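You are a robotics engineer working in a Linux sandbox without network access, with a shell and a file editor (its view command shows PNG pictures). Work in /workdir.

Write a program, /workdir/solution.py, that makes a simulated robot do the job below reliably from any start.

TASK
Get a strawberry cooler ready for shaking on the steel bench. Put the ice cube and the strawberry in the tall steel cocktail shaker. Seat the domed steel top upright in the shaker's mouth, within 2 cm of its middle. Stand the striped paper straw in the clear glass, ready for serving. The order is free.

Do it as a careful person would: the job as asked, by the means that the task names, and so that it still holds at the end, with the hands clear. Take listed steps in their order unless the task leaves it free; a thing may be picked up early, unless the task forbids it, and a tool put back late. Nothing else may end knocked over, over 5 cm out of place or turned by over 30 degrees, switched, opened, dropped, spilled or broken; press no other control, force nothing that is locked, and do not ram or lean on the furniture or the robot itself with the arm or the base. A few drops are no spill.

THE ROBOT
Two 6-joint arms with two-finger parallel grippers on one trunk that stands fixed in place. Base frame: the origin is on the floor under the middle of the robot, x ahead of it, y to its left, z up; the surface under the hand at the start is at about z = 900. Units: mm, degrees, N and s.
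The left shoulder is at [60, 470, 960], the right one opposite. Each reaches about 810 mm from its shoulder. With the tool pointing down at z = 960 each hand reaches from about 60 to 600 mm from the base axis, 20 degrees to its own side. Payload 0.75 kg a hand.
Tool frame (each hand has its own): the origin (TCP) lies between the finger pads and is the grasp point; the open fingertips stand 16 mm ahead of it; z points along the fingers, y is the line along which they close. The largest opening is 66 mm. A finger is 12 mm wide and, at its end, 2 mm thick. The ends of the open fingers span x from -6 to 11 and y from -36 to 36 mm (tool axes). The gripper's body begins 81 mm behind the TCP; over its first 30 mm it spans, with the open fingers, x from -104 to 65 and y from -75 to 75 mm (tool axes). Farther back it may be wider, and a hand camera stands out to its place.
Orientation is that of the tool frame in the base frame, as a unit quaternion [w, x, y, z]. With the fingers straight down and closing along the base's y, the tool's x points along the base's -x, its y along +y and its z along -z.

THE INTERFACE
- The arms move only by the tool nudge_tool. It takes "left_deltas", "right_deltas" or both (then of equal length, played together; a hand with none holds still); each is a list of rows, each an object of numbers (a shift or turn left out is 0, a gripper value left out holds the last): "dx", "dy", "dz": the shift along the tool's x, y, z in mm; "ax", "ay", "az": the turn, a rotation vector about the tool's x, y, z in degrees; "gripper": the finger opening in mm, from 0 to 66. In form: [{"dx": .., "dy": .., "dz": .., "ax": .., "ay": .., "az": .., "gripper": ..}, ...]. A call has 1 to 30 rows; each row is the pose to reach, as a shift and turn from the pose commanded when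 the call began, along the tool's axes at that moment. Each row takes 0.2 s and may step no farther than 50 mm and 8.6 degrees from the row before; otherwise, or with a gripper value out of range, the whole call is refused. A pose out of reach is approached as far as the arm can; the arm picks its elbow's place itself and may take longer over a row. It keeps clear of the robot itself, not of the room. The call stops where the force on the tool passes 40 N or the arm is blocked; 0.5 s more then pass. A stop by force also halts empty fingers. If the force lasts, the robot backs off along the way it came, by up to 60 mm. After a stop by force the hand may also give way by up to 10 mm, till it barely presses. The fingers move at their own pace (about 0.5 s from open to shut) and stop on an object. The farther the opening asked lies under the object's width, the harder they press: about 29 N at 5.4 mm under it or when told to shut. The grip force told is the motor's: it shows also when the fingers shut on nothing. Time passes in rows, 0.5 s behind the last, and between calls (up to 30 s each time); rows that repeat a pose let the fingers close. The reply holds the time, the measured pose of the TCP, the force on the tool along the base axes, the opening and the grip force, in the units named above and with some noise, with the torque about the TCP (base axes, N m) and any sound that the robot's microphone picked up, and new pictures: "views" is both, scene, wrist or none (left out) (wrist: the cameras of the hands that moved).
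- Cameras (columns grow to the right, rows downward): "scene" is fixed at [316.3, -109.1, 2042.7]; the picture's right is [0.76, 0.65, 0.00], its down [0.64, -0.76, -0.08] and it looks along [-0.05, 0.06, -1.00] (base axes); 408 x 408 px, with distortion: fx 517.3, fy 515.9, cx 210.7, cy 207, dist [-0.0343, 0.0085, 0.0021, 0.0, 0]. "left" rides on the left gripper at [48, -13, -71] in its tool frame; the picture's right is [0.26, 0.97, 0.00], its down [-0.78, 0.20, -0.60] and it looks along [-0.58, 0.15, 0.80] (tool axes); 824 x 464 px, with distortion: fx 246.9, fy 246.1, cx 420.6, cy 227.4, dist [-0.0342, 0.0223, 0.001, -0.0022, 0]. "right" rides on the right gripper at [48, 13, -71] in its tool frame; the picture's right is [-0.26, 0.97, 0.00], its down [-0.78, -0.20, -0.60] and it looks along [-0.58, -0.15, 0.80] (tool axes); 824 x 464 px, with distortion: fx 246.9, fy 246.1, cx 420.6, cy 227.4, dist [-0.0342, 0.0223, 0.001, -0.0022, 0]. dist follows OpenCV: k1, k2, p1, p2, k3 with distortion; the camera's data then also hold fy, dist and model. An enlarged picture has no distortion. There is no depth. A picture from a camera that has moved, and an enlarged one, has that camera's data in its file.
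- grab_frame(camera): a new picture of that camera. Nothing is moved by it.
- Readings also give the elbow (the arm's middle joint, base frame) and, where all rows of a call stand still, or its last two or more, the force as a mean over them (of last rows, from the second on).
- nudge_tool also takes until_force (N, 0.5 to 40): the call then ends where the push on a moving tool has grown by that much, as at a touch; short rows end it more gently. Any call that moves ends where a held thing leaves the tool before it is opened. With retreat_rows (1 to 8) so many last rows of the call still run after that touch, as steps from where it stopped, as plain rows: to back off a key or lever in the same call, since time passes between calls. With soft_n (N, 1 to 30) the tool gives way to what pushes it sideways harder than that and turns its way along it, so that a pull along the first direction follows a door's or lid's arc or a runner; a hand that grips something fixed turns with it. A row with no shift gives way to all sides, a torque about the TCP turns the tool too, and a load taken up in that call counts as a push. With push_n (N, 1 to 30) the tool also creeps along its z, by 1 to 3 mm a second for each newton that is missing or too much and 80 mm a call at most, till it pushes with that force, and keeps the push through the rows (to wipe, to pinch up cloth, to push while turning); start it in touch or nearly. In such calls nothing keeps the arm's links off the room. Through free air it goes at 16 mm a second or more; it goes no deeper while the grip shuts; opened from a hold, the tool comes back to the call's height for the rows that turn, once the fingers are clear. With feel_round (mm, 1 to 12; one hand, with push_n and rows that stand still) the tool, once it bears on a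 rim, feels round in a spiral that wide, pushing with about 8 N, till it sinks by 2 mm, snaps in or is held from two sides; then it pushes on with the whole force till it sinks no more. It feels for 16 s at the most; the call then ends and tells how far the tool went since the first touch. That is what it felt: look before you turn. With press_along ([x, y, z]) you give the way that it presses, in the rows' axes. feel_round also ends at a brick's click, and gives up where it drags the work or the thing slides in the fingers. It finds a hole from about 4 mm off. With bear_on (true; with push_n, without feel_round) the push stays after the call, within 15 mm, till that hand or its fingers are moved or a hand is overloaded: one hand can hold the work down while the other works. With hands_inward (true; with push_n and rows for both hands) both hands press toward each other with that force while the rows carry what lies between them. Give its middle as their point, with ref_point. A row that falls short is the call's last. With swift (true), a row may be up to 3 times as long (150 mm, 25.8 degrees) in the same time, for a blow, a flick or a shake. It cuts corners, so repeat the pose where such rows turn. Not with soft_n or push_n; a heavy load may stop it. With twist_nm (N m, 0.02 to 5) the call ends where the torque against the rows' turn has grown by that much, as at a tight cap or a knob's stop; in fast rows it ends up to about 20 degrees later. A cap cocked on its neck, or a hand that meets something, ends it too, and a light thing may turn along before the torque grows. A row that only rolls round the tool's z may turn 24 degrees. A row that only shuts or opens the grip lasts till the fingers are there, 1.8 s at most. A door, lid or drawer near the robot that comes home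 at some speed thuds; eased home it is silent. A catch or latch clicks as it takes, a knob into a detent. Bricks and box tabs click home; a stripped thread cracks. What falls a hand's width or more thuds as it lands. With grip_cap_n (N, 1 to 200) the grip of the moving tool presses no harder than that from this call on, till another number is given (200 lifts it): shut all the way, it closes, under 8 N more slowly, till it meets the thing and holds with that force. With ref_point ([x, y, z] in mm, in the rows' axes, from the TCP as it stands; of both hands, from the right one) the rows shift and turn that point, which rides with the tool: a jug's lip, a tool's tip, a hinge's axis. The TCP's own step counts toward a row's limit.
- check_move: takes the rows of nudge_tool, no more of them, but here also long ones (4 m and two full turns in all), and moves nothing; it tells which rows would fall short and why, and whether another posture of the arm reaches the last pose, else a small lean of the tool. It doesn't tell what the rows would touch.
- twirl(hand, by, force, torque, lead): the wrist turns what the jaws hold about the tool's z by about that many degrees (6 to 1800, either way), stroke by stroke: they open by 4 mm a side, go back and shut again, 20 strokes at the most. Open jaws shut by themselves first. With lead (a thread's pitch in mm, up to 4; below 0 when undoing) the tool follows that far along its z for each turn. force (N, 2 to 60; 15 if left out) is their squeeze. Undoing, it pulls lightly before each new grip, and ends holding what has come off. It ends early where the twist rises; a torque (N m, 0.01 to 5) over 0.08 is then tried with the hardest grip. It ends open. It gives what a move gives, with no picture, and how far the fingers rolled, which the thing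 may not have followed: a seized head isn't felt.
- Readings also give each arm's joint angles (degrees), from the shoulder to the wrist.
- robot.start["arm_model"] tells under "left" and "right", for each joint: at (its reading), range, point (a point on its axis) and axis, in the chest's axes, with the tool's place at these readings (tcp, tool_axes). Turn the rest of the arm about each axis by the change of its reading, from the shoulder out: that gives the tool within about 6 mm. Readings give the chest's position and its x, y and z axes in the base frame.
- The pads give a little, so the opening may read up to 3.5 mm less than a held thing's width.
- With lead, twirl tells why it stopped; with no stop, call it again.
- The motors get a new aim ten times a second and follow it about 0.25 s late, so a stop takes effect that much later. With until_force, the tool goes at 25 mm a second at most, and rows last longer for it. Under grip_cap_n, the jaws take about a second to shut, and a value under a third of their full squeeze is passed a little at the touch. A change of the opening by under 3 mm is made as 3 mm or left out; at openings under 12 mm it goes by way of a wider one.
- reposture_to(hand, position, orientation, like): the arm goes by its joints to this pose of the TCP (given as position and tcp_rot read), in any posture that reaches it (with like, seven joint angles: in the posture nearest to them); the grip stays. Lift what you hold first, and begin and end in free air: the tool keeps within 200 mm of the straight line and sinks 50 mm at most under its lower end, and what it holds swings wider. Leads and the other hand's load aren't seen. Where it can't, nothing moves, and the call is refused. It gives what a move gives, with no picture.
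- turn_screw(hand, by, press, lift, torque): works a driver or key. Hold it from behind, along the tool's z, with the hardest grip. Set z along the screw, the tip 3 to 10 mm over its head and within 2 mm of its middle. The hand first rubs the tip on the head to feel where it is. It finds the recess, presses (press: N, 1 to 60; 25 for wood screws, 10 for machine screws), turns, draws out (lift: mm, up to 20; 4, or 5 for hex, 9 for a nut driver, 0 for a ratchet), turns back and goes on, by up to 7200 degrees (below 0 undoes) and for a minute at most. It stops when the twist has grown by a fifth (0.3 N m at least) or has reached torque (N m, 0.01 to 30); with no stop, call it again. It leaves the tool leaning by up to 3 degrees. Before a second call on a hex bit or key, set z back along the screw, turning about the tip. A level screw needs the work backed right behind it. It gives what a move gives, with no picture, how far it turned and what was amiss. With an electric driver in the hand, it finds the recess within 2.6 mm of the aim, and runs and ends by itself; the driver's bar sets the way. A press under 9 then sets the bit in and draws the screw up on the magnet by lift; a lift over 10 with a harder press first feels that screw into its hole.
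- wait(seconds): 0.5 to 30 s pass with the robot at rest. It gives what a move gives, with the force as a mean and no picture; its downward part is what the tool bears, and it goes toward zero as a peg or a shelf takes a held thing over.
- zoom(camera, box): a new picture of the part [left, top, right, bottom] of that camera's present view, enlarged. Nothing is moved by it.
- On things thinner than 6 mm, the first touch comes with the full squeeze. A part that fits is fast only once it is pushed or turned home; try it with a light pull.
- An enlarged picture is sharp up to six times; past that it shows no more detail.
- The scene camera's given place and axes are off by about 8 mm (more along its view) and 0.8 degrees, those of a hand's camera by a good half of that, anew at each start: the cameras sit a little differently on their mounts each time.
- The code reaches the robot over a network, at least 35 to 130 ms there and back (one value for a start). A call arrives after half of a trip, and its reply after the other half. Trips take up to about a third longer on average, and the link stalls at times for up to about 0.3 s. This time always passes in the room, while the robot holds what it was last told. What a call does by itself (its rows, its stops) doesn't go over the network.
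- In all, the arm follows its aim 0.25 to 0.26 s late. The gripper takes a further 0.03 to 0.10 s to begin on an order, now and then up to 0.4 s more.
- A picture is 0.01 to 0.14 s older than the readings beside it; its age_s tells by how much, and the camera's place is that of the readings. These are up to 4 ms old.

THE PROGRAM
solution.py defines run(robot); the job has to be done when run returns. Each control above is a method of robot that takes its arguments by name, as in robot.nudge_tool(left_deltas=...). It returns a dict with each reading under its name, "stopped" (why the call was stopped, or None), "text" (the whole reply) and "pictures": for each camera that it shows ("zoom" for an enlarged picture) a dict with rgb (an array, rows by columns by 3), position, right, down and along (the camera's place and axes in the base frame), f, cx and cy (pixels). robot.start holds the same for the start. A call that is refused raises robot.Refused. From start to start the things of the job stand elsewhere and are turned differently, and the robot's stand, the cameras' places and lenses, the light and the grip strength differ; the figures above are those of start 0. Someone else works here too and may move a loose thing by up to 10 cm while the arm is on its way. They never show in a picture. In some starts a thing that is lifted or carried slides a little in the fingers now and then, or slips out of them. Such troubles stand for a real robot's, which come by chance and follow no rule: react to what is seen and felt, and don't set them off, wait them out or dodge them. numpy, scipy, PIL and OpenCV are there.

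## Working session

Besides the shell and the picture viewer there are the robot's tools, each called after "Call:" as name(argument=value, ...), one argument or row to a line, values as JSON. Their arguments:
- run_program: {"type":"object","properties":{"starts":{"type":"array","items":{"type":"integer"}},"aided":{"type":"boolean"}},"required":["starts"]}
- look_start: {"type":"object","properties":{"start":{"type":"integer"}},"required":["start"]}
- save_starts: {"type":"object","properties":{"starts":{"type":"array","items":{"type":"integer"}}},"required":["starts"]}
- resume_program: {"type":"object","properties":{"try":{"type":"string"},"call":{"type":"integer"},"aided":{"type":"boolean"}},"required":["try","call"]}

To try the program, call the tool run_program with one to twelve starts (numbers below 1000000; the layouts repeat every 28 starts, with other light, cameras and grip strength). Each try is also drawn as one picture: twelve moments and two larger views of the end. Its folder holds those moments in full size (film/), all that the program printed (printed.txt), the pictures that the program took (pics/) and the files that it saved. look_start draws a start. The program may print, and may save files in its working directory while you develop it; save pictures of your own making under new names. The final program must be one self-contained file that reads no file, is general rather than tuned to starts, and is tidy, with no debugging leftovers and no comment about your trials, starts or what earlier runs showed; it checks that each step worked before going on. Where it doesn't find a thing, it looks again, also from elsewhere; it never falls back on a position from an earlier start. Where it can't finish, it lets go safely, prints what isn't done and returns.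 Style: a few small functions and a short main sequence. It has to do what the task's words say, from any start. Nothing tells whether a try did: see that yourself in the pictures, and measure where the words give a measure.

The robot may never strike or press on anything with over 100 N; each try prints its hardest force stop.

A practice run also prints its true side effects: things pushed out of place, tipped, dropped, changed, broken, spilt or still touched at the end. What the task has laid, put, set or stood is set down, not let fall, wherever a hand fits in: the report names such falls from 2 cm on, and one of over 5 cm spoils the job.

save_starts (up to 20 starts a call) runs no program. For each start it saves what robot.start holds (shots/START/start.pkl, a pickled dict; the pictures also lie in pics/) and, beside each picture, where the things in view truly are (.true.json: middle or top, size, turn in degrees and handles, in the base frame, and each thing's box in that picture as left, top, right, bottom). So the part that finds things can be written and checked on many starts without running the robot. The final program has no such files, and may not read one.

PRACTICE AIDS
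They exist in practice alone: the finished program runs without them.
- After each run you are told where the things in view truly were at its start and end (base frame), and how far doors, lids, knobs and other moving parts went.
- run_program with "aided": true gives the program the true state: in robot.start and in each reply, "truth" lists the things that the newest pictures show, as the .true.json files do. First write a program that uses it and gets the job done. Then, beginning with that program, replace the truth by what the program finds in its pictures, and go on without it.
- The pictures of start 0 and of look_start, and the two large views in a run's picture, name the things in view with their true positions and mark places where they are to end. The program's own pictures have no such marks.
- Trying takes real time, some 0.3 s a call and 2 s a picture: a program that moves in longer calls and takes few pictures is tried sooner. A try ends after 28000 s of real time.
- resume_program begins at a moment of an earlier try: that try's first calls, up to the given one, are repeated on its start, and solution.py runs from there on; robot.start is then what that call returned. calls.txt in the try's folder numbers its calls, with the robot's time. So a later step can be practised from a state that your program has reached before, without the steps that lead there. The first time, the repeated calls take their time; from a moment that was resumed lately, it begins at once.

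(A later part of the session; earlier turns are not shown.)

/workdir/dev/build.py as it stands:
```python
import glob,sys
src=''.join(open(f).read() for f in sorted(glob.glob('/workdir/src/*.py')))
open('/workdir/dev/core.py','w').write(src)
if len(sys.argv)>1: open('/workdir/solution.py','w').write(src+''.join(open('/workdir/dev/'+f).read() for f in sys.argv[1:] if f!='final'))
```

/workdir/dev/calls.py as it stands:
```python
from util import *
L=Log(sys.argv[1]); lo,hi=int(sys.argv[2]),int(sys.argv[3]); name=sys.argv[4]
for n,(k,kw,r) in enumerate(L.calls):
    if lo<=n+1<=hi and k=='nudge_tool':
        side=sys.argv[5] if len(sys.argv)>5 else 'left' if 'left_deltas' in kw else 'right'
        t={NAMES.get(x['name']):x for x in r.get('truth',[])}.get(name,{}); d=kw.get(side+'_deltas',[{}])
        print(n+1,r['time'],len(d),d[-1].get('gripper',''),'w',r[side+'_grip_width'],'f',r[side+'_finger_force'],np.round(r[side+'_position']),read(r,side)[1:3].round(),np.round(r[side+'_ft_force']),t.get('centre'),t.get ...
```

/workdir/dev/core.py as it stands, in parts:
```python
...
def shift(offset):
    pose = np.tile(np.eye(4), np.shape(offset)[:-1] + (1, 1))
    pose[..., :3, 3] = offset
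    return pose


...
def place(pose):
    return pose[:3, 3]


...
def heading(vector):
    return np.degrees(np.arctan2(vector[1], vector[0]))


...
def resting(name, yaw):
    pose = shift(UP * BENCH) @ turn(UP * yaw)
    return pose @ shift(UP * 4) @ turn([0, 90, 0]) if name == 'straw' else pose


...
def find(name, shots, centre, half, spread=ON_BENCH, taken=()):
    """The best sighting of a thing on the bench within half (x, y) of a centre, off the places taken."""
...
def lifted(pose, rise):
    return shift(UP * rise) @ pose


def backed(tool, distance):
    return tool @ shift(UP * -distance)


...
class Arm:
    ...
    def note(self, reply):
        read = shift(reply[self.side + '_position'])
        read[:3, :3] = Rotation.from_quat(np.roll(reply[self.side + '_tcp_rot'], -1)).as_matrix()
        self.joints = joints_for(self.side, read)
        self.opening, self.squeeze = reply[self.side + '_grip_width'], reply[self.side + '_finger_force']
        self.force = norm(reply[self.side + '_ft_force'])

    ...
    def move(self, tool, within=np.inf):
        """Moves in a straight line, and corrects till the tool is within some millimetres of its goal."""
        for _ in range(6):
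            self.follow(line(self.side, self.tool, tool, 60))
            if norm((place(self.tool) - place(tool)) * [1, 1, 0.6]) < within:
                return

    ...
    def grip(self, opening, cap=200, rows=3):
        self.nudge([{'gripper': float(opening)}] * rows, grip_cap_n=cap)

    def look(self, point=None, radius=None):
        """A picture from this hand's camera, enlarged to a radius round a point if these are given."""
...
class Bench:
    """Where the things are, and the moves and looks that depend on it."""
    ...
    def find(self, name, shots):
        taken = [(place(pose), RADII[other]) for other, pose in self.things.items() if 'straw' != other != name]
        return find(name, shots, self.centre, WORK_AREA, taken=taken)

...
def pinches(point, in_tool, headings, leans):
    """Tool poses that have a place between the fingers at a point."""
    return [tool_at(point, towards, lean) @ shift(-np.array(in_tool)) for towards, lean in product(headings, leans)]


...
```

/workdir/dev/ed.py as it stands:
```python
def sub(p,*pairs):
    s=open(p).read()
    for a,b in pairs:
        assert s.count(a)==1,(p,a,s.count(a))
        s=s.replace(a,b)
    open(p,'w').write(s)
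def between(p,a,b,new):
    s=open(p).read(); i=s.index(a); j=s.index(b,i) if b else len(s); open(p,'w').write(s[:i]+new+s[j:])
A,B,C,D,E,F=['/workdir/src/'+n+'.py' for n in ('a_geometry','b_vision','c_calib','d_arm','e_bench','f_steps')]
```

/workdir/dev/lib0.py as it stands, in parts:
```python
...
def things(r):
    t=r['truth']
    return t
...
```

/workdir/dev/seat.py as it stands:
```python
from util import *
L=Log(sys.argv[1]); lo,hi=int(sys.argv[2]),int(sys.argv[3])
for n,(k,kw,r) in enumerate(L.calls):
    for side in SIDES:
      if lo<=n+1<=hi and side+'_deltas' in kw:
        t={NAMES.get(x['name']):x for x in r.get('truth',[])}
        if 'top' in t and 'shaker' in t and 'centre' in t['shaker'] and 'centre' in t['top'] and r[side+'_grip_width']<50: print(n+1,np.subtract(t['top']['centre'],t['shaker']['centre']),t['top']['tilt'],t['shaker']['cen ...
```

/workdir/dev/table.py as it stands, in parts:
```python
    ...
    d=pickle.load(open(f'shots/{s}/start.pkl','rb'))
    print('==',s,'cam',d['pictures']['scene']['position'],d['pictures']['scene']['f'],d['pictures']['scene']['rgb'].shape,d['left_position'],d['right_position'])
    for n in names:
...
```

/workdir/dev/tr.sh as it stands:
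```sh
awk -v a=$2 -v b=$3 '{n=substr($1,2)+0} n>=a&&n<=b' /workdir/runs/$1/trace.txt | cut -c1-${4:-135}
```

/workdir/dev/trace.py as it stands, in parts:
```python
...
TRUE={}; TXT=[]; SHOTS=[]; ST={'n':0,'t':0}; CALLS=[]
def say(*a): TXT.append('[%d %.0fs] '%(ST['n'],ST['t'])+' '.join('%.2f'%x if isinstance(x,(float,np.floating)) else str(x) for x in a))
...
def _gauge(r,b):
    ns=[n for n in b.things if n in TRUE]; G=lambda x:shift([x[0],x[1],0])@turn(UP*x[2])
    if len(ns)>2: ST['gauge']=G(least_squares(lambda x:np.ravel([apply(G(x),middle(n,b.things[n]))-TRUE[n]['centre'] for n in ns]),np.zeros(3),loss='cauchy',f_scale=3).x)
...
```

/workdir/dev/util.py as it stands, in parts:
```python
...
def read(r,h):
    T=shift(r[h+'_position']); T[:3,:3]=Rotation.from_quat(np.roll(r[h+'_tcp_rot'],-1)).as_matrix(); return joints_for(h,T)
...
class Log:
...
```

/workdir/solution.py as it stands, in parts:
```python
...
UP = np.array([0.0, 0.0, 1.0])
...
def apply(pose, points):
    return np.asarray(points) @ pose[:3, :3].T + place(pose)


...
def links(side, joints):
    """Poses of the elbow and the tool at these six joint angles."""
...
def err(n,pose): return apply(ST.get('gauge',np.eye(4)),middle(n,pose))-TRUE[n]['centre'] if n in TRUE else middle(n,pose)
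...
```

```bash
cd /workdir && for d in 009 011 012 014 015; do echo "== $d"; awk '/^def run/{f=1} f' runs/${d}_start0/solution.py | cut -c1-220 | head -22; grep -v "^\(lift\|down\|  \)" runs/${d}_start0/printed.txt | cut -c1-330 | head -14; done
```

```text
== 009
def run(robot):
    b=Arm2(robot,'left',OFF['left']); up=np.array([0,0,1.])
    for cap in (1,1.5,2,2.5,3,3.5,4):
        b.grip(0,7,grip_cap_n=cap)
        for i in range(4): r=robot.wait(seconds=10); print(r['left_grip_width'],r['left_finger_force'],end=' | ')
        b.grip(25)
grip 0 w 5.1 3.2 None []
5.1 3.4 | 5.1 3.4 | 5.1 3.4 | 5.1 3.1 | grip 25 w 25.2 0.1 None []
grip 0 w 4.9 3.4 None []
4.9 3.2 | 4.9 3.4 | 4.9 2.7 | 4.9 3.2 | grip 25 w 24.8 0.1 None []
grip 0 w 5.4 3.6 None []
5.4 3.3 | 5.4 3.3 | 5.4 3.9 | 5.4 4.1 | grip 25 w 25.3 0.0 None []
grip 0 w 5.3 4.1 None []
5.3 4.5 | 5.3 4.2 | 5.3 3.9 | 5.3 3.7 | grip 25 w 25.3 0.0 None []
grip 0 w 5.3 3.6 None []
5.3 4.2 | 5.3 3.9 | 5.3 3.7 | 5.3 4.1 | grip 25 w 25.3 0.0 None []
grip 0 w 5.3 4.2 None []
5.3 3.6 | 5.3 4.4 | 5.3 3.6 | 5.3 3.8 | grip 25 w 25.3 0.0 None []
grip 0 w 5.3 4.4 None []
5.3 3.8 | 5.3 4.6 | 5.3 4.4 | 5.3 4.4 | grip 25 w 25.3 0.0 None []
== 011
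def run(robot):
    def g(w,n=4,**kw):
        r=robot.nudge_tool(left_deltas=[dict(gripper=w)]*n,**kw); return r
    rng=np.random.default_rng(1)
    for cap in (3,3,2.5,3.5,2,4):
        out=[]
        for i in range(12):
            o=g(float(rng.uniform(14,34)),1); r=g(0,3,grip_cap_n=cap); out.append('%.0f>%.1f/%.1f(%.1f)'%(o['left_grip_width'],r['left_grip_width'],r['left_finger_force'],r['time']-o['time']))
            if r['left_grip_width']<5.6: break
        print(cap,*out)
        if r['left_grip_width']<5.6: break
    g(25)
3 24>7.1/3.8(2.2) 33>6.3/4.4(3.5) 17>6.3/4.4(1.8) 33>5.3/4.4(3.5)
== 012
def run(robot):
    def g(w,n=4,**kw):
        r=robot.nudge_tool(left_deltas=[dict(gripper=w)]*n,**kw); return r
    rng=np.random.default_rng(1)
    for w in (7.8,7.4,7.0,6.6,6.2,5.5):
        out=[]
        for i in range(10):
            o=g(float(rng.uniform(14,34)),1); r=g(w,3,grip_cap_n=3); out.append('%.0f>%.1f/%.1f(%.1f)'%(o['left_grip_width'],r['left_grip_width'],r['left_finger_force'],r['time']-o['time']))
            if r['left_grip_width']<5.6: break
        print(w,*out)
        if r['left_grip_width']<5.6: break
    g(25)
7.8 24>7.1/3.7(2.0) 33>7.5/2.6(2.6) 16>9.0/0.1(1.7) 33>8.7/0.0(3.4) 21>8.3/0.0(2.6) 22>8.8/0.0(2.0) 31>7.7/0.7(2.9) 23>9.2/0.0(2.0) 25>7.7/0.9(2.8) 15>8.2/0.1(2.2)
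7.4 29>7.5/2.6(2.2) 24>7.5/2.2(2.0) 20>8.0/0.1(2.3) 30>7.1/3.3(2.3) 20>7.8/0.0(2.4) 23>7.7/1.0(2.4) 17>7.3/1.3(2.1) 22>7.1/2.9(2.5) 18>7.1/2.5(1.6) 19>8.2/0.0(1.8)
7.0 29>7.5/1.0(2.9) 19>6.0/12.5(1.8) 24>6.0/12.6(1.9) 34>7.8/0.1(2.8) 34>6.8/1.9(3.4) 29>6.8/1.7(2.9) 25>7.7/0.0(2.2) 20>6.8/1.8(2.3) 17>7.0/1.1(1.6) 34>7.8/0.1(2.8)
6.6 25>7.5/0.0(2.2) 16>6.0/10.6(1.6) 26>7.0/1.4(2.8) 30>7.8/0.1(2.6) 26>6.6/2.3(2.1) 33>7.7/0.0(2.6) 15>6.5/4.0(1.4) 24>6.5/0.1(2.4) 24>5.8/2.2(2.0) 15>6.0/0.7(1.6)
6.2 27>6.1/0.2(2.4) 31>6.3/0.1(2.6) 26>5.8/3.0(2.4) 20>6.8/0.0(1.8) 31>7.7/0.0(2.7) 25>7.0/0.1(2.1) 24>6.1/0.2(2.2) 29>6.5/0.0(2.9) 17>7.0/0.0(1.6) 30>6.1/0.4(2.5)
5.5 28>5.8/1.7(2.4) 30>6.1/0.0(2.4) 18>6.5/0.1(1.8) 30>5.8/2.6(3.1) 18>6.0/1.6(6.0) 16>6.1/0.1(1.6) 31>6.1/0.1(3.1) 31>5.1/25.5(3.1)
== 014
def run(robot):
    def g(w,n=1,dx=0,**kw):
        r=robot.nudge_tool(left_deltas=[dict(gripper=float(w),dx=dx) if w is not None else dict(dx=dx)]*n,**kw); return r
    f=lambda r,t0:'%.2f:%.1f/%.1f'%(r['time']-t0,r['left_grip_width'],r['left_finger_force'])
    rng=np.random.default_rng(1); D=[]; o=g(30)
    for i in range(300):
        w=rng.uniform(12,36) if i%2 else rng.uniform(5.5,9.5) if i<200 else o['left_grip_width']-rng.uniform(3,8)
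        r=g(w); D.append([o['left_grip_width'],w,r['left_grip_width'],r['time']-o['time'],r['left_finger_force']]); o=r
    np.save('g.npy',D)
    print('capped, short calls')
    o=g(66); out=[f(g(0,1,.3,grip_cap_n=3),o['time'])]
    for i in range(3): out.append('w'+f(robot.wait(seconds=.5),o['time']))
    for i in range(12): out.append('n'+f(g(None,1,.3*(-1)**i),o['time']))
    print(*out)
capped, short calls
4.50:0.0/0.0 w5.60:0.0/0.0 w6.70:0.0/0.2 w7.80:0.0/0.1 n8.50:0.0/0.0 n9.30:0.0/0.0 n10.10:0.0/0.1 n10.90:0.0/0.1 n11.70:0.0/0.1 n12.50:0.0/0.0 n13.30:0.0/0.0 n14.00:0.0/0.1 n14.80:0.0/0.1 n15.60:0.0/0.0 n16.40:0.0/0.1 n17.20:0.0/0.1
== 015
def run(robot):
    def g(w,n=1,dx=0,**kw):
        r=robot.nudge_tool(left_deltas=[dict(gripper=float(w),dx=dx) if w is not None else dict(dx=dx)]*n,**kw); return r
    f=lambda r:'%.1f/%.1f'%(r['left_grip_width'],r['left_finger_force'])
    out=[]
    for i in range(10):
        g(66); o=g([12,12,12,12,16,16,16,30,30,30][i]); r=g(6); out.append(f(o)+'>'+f(r)+'>'+f(robot.wait(seconds=2)))
    print(*out,sep='\n'); g(25)
12.2/0.1>6.5/0.1>6.1/0.0
12.1/0.0>4.9/17.2>4.9/17.7
11.7/0.0>6.1/1.1>6.1/1.9
12.2/0.0>6.5/0.1>6.5/0.2
16.3/0.0>6.6/0.1>6.6/0.1
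16.2/0.0>6.5/0.1>6.5/0.2
16.0/0.0>6.1/0.8>6.1/1.0
29.9/0.0>6.3/1.1>6.3/0.8
29.9/0.0>6.3/0.9>6.3/0.8
29.9/0.2>6.3/1.0>6.3/1.0
```

```bash
cd /workdir; sh dev/tr.sh 026_start11 139 143; python3 - <<'E'
import sys; sys.path.insert(0,'/workdir/dev')
from util import *
for run in ('026_start11','026_start7','026_start1','026_start26','026_start3'):
    L=Log(run); out=[]
    for n,(k,kw,r) in enumerate(L.calls):
        d=kw.get('left_deltas',[{}])[-1]
        if 0<d.get('gripper',0)<9:
            S=[e for e in L.L['shots'] if e['call']<=n][-1]['things']['straw']; t=links('left',read(r,'left')+L.err['left'][:6])[1]
            p=apply(inv(t)@S,UP*-86); a=(inv(t)@S)[:3,2]; p=p+a*(4-p[0])/a[0]
            out.append('%.1f,%.1f:%.1f/%.1f'%(p[1],p[2],r['left_grip_width'],r['left_finger_force']))
    print(run,*out)
E
ls runs/014_start0; for d in 017 018; do awk '/^def run/{f=1} f' runs/${d}_start0/solution.py | cut -c1-200 | head -20; cut -c1-220 runs/${d}_start0/printed.txt | tail -14; done
```

```text
[139 283s] confirm straw [54] score 0.79 vis 1.00 err [ 1.4  0.2 -0.5]
[140 285s] move left [259.  52. 922.] h7 l33 off [1.2 0.1 0.1] [-0.5, -3.7, 6.5]
[141 285s] confirm straw [55] score 0.74 vis 1.00 err [ 2.2  0.4 -0.4]
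[142 286s] move left [268.  53. 910.] h7 l33 off [1.1 0.6 0.1] [0.7, -4.2, 5.9]
[143 286s] confirm straw [56] score 0.69 vis 1.00 err [2.3 0.4 0. ]
026_start11 -0.7,2.6:7.8/0.0 -0.7,2.6:7.8/0.0 -0.7,2.6:8.1/0.1 -0.7,2.6:7.6/1.0 -0.7,2.6:7.6/0.7 -0.7,2.6:8.4/0.0 -0.7,2.5:8.4/0.2 -0.7,2.5:7.8/0.0 -0.7,2.5:7.8/0.0 -0.7,2.5:8.1/0.0 -0.7,2.5:8.1/0.2 -0.7,2.5:7.6/0.1 -0.7,2.5:7.6/0.1 -0.8,2.5:7.0/0.1 -0.8,2.5:7.8/0.2 -0.8,2.5:6.7/0.6 -0.8,2.5:7.6/0.1 -0.8,2.5:7.0/0.1 -0.8,2.4:8.1/0.0 -0.8,2.4:8.1/0.0 -0.8,2.4:7.8/0.0 -0.8,2.4:7.6/0.0 -0.8,2.4:7.3/0.2 -0.8,2.4:8.4/0.0 -0.8,2.4:7.0/0.1 -0.8,2.4:8.1/0.0 -0.8,2.4:6.7/1.3
026_start7 0.5,4.4:8.2/0.1 0.5,4.4:7.8/0.1 0.5,4.4:7.8/0.2 0.5,4.3:8.6/0.0 0.4,4.3:7.8/0.1 0.4,4.3:7.8/1.1 1.9,6.5:8.2/0.1 1.9,6.7:8.6/0.0 1.9,6.7:7.4/1.4
026_start1 0.2,3.4:8.0/0.1 0.3,3.2:8.4/0.1 0.4,2.7:7.6/3.5
026_start26 -0.9,4.1:8.4/0.0 -1.0,3.4:8.7/0.1 -0.9,3.1:7.8/0.6 -1.0,2.8:7.3/5.0
026_start3 -0.6,2.5:8.0/0.1 -0.6,2.4:7.9/0.1 -0.6,2.4:8.2/0.1 -0.6,2.4:7.9/0.1 -0.6,2.4:7.7/0.5 -0.6,2.4:7.6/2.0
calls.txt
film
film.png
g.npy
printed.txt
solution.py
def run(robot):
    def g(w,n=1,dx=0,**kw):
        r=robot.nudge_tool(right_deltas=[dict(gripper=float(w),dx=dx) if w is not None else dict(dx=dx)]*n,**kw); return r
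    f=lambda r:'%.1f/%.1f'%(r['right_grip_width'],r['right_finger_force'])
    out=[];rng=np.random.default_rng(2); print(robot.start['right_position'],f(robot.start))
    for i in range(30):
        o=g(rng.uniform(38,52)); r=g(0,3,grip_cap_n=3); out.append('%.1f'%o['right_grip_width']+'>'+f(r)+'>'+f(robot.wait(seconds=5)))
    print(*out); g(50)
[288.4, -160.4, 919.7] 50.0/0.0
42.0>29.6/1.8>29.6/1.9 42.7>28.7/4.0>28.7/2.8 49.8>29.6/1.7>29.6/2.0 39.4>28.7/2.7>28.7/3.5 46.8>29.1/3.1>29.1/3.2 47.9>28.9/3.1>28.9/2.7 41.0>29.1/2.6>29.1/2.7 38.9>28.6/3.8>28.6/3.8 41.7>29.4/1.5>29.4/2.7 47.4>29.2/2.4
def run(robot):
    import builtins
    b=Arm2(robot,'left',OFF['left']); up=np.array([0,0,1.]); say=builtins.print; builtins.print=lambda *a,**k:None
    def g(w,n=1,**kw):
        r=robot.nudge_tool(left_deltas=[dict(gripper=float(w))]*n,**kw); return r
    f=lambda r:'%.1f/%.1f'%(r['left_grip_width'],r['left_finger_force'])
    def straw():
        t=[t for t in robot.grab_frame(camera='scene')['truth'] if t['name']=='paper straw'][0]; return t
    rng=np.random.default_rng(2); b.line(b.true()[0]+up*30); b.line(b.true()[0]-up*20,fix=1)
    for x,z in((4,13),(4,10),(4,6),(4,2),(4,-3),(4,-10)):
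        t=straw(); d=rz(np.radians(t['yaw']+90))[:,0]; R=tool(t['yaw']+90,33)
        P=np.array(t['centre'])-d*84-R@[x,0,z]
        b.line(P,R,step=8,fix=3); out=[]; order=7.9
        for i in range(25):
            g(rng.uniform(13,20)); r=g(order,3,grip_cap_n=3); out.append(f(r))
            if r['left_finger_force']>1.0: break
            order=min(order,r['left_grip_width']-.1)
        b.line(P+up*50,R); b.line(P+up*50+[0,40,0],R); b.line(P+up*50,R); t=straw(); say(z,*out,'|',f(b.r),t['centre'],t['yaw'],t['tilt'])
        b.line(P+up*1,R,step=8,fix=1); g(20)
    b.line(P+up*50,R)
13 8.7/0.2 8.5/1.9 | 8.7/0.0 [332.0, 3.0, 904.0] -91.0 90
10 9.4/0.1 8.7/0.0 8.5/0.0 7.7/1.8 | 7.7/1.9 [331.0, -5.0, 951.0] -99.0 90
6 7.7/1.3 | 7.7/1.1 [330.0, -9.0, 950.0] -100.0 90
2 7.5/1.7 | 7.5/1.5 [329.0, -7.0, 954.0] -98.0 91
-3 8.8/0.1 7.8/0.1 8.0/0.2 7.1/0.0 8.3/0.0 7.1/0.1 7.1/0.0 7.5/0.1 6.5/0.0 5.6/1.7 | 5.6/1.6 [329.0, -10.0, 955.0] -100.0 90
-10 9.4/0.0 7.5/0.0 7.0/0.0 6.6/0.1 7.5/0.2 7.0/0.0 6.0/0.1 6.8/0.1 4.8/0.2 5.4/0.1 5.8/0.1 4.4/1.2 | 4.4/0.9 [330.0, -10.0, 952.0] -99.0 90
```

```bash
cd /workdir
for s in 3 26 11; do grep -m1 "grip left 7.90" runs/026_start$s/trace.txt; done; sh dev/tr.sh 026_start23 149 157 100
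cat > dev/exp.py <<'E'
# python3 dev/exp.py body.py run:call:func ...   -> solution.py that restores the Bench of that moment and calls func(bench)
from util import *
states=[]
for a in sys.argv[2:]:
    run,call,fn=a.split(':'); L=Log(run); call=int(call)
    e=[e for e in L.L['shots'] if e['call']<=call+1][-1]; r=L.calls[call-1][2]
    states.append(dict(key=r['left_position']+r['right_position'],fn=fn,errors={k:v.tolist() for k,v in L.err.items()},frame=L.L['frame'].tolist(),things={k:v.tolist() for k,v in e['things'].items()},
        loads={s:(l,h.tolist()) for s,t,l,h,o in e['arms'] if l}))
src=open('dev/core.py').read()+'\nSTATES=%r\n'%states+open('dev/'+sys.argv[1]).read()+'''
def run(robot):
    s=min(STATES,key=lambda s:norm(np.subtract(s['key'],robot.start['left_position']+robot.start['right_position'])))
    b=Bench(robot); b.frame=np.array(s['frame']); b.things={k:np.array(v) for k,v in s['things'].items()}; b.lost=set()
    for a in b.arms:
        a.errors=np.array(s['errors'][a.side])
        if a.side in s['loads']: a.load,a.held=s['loads'][a.side][0],np.array(s['loads'][a.side][1])
    robot.grab_frame(camera='scene'); _gauge(None,b)
    globals()[s['fn']](b)
'''+open('dev/trace.py').read()
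open('solution.py','w').write(src)
E
cat > dev/x1.py <<'E'
def ts(b):
    b.robot.wait(seconds=.5); t=TRUE['straw']; return '%s y%.0f t%.0f'%(t['centre'],t['yaw'],t['tilt'])
def wf(a): return '%.1f/%.1f'%(a.opening,a.squeeze)
def nip2(a,least=1,order=7.9):
    out=[]
    for i in range(14):
        a.grip(13+5*i%13,3,1); a.grip(order,3,1); out.append(wf(a))
        if a.squeeze>least: break
    return ' '.join(out)
def goto(b,a,z,lean,along=-86):
    a.grip(30,3,1)
    for d in (15,0):
        p=b.things['straw']=find('straw',[a.look()],place(b.things['straw']),(30,30)).pose
        p=shift(place(p)*[1,1,0])@resting('straw',heading(p[:,2]))
        t,=pinches(apply(p,UP*along),(4,0,z),[heading(p[:,2])],[lean]); a.move(backed(t,d),.7+d/10)
    return t,p
def where(a,p):
    S=inv(a.tool)@p; q=place(S)+S[:3,2]*(4-S[0,3])/S[0,2]; return 'y%.1f z%.1f'%(q[1],q[2])
def latch(b,cap):
    a=b.arms[1]; t,p=goto(b,a,8,33)
    for i in range(12):
        s=nip2(a); a.grip(0,cap,1); s+=' >> '+wf(a); a.note(b.robot.wait(seconds=2)); say('X',where(a,p),s,wf(a))
        if a.opening<6.2: break
        a.grip(20,3,1); a.move(t,.8)
    a.grip(30,3); a.move(lifted(t,40))
def A(b): latch(b,3)
def B(b): latch(b,1)
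def shake(b,a,t):
    a.move(lifted(t,25)); s='| '+wf(a)+' '+ts(b)
    for k in range(2): a.move(shift([0,-30,25])@t); a.move(lifted(t,25))
    a.note(b.robot.wait(seconds=10)); s+=' | '+wf(a)+' '+ts(b); a.move(lifted(t,8)); a.move(lifted(t,1)); return s
def Cc(b):
    a=b.arms[1]; p=b.things['straw']; a.move(backed(pinches(apply(p,UP*-86),(4,0,13),[heading(p[:,2])],[0])[0],50))
    for z,lean in ((14.5,0),(13.5,0),(12.7,0),(13.5,0),(13.5,8),(13.5,-8),(14,15),(13,0),(13,0)):
        t,p=goto(b,a,z,lean); s=nip2(a,1.5,8); say('X',z,lean,where(a,p),ts(b),s,shake(b,a,t))
    a.grip(30,3); a.move(lifted(t,40))
def Dd(b):
    a=b.arms[1]
    for z,lean in ((5,33),(6.5,33),(8,33),(9.5,33),(11,33),(8,20),(10,20),(8,45),(6,45)):
        t,p=goto(b,a,z,lean); s=nip2(a,1.5,7.9); say('X',z,lean,where(a,p),ts(b),s,shake(b,a,t))
    a.grip(30,3); a.move(lifted(t,40))
E
```

```text
[154 294s] grip left 7.90 -> 8.00 0.10
[203 375s] grip left 7.90 -> 8.40 0.00
[144 289s] grip left 7.90 -> 7.80 0.00
[149 370s] grip left 30 -> 30.00 0.20
[150 371s] move left [ 372.   78. 1019.] h0 l33 off [-0.6 -0.2  0.8] [10.8, -20.1, 3.6]
[151 371s] confirm straw [55] score 0.63 vis 1.00 err [-0.3 -0.3 -0.2]
[152 373s] move left [412.  78. 956.] h0 l33 off [ 0.2 -0.7  0.9] [-0.2, -1.3, 6.6]
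[153 373s] confirm straw [56] score 0.66 vis 1.00 err [ 0.6 -0.2 -0.2]
[154 375s] move left [434.  78. 923.] h0 l33 off [1.  0.2 0.7] [-10.4, 13.8, 0.8]
[155 375s] confirm straw [57] score 0.78 vis 1.00 err [ 0.3 -0.4 -0.3]
```

```bash
cd /workdir && ls src dev runs | head -120 && wc -l src/*
```

```text
dev:
a.png
build.py
cal.pkl
calls.py
core.py
e1.py
e2.py
e3.py
e4.py
e5.py
e6.py
e7.py
ed.py
exp.py
fake.py
fing.py
fitpose.py
force.py
hyst.py
lag.py
lib0.py
lib1.py
logm.py
mont.py
o1.txt
o2.txt
ov1.py
plan.py
poses0.pkl
poses13.pkl
poses15.pkl
poses2.pkl
poses4.pkl
poses9.pkl
prof.py
r1.pkl
r2.pkl
regress.py
seat.py
shape.pkl
sheet.py
src_025
t.py
t1.py
t10.py
t11.py
t12.py
t2.py
t3.py
t4.py
t5.py
t6.py
t7.py
t8.py
t9.py
table.py
tips.py
tr.sh
trace.py
util.py
x1.py

runs:
003_start0
004_start0
005_start0
005_start13
005_start15
005_start2
005_start4
005_start9
006_start0
007_start0
008_start0
009_start0
010_start0
011_start0
012_start0
013_start0
014_start0
015_start0
016_start0
017_start0
018_start0
019_start0
020_start0
021_start0
022_start0
023_start0
024_start0
025_start1
025_start2
025_start23
025_start7
026_start1
026_start11
026_start23
026_start26
026_start3
026_start7

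src:
a_geometry.py
b_vision.py
c_calib.py
d_arm.py
e_bench.py
f_steps.py
  168 src/a_geometry.py
  222 src/b_vision.py
   43 src/c_calib.py
  154 src/d_arm.py
  198 src/e_bench.py
  279 src/f_steps.py
 1064 total
```

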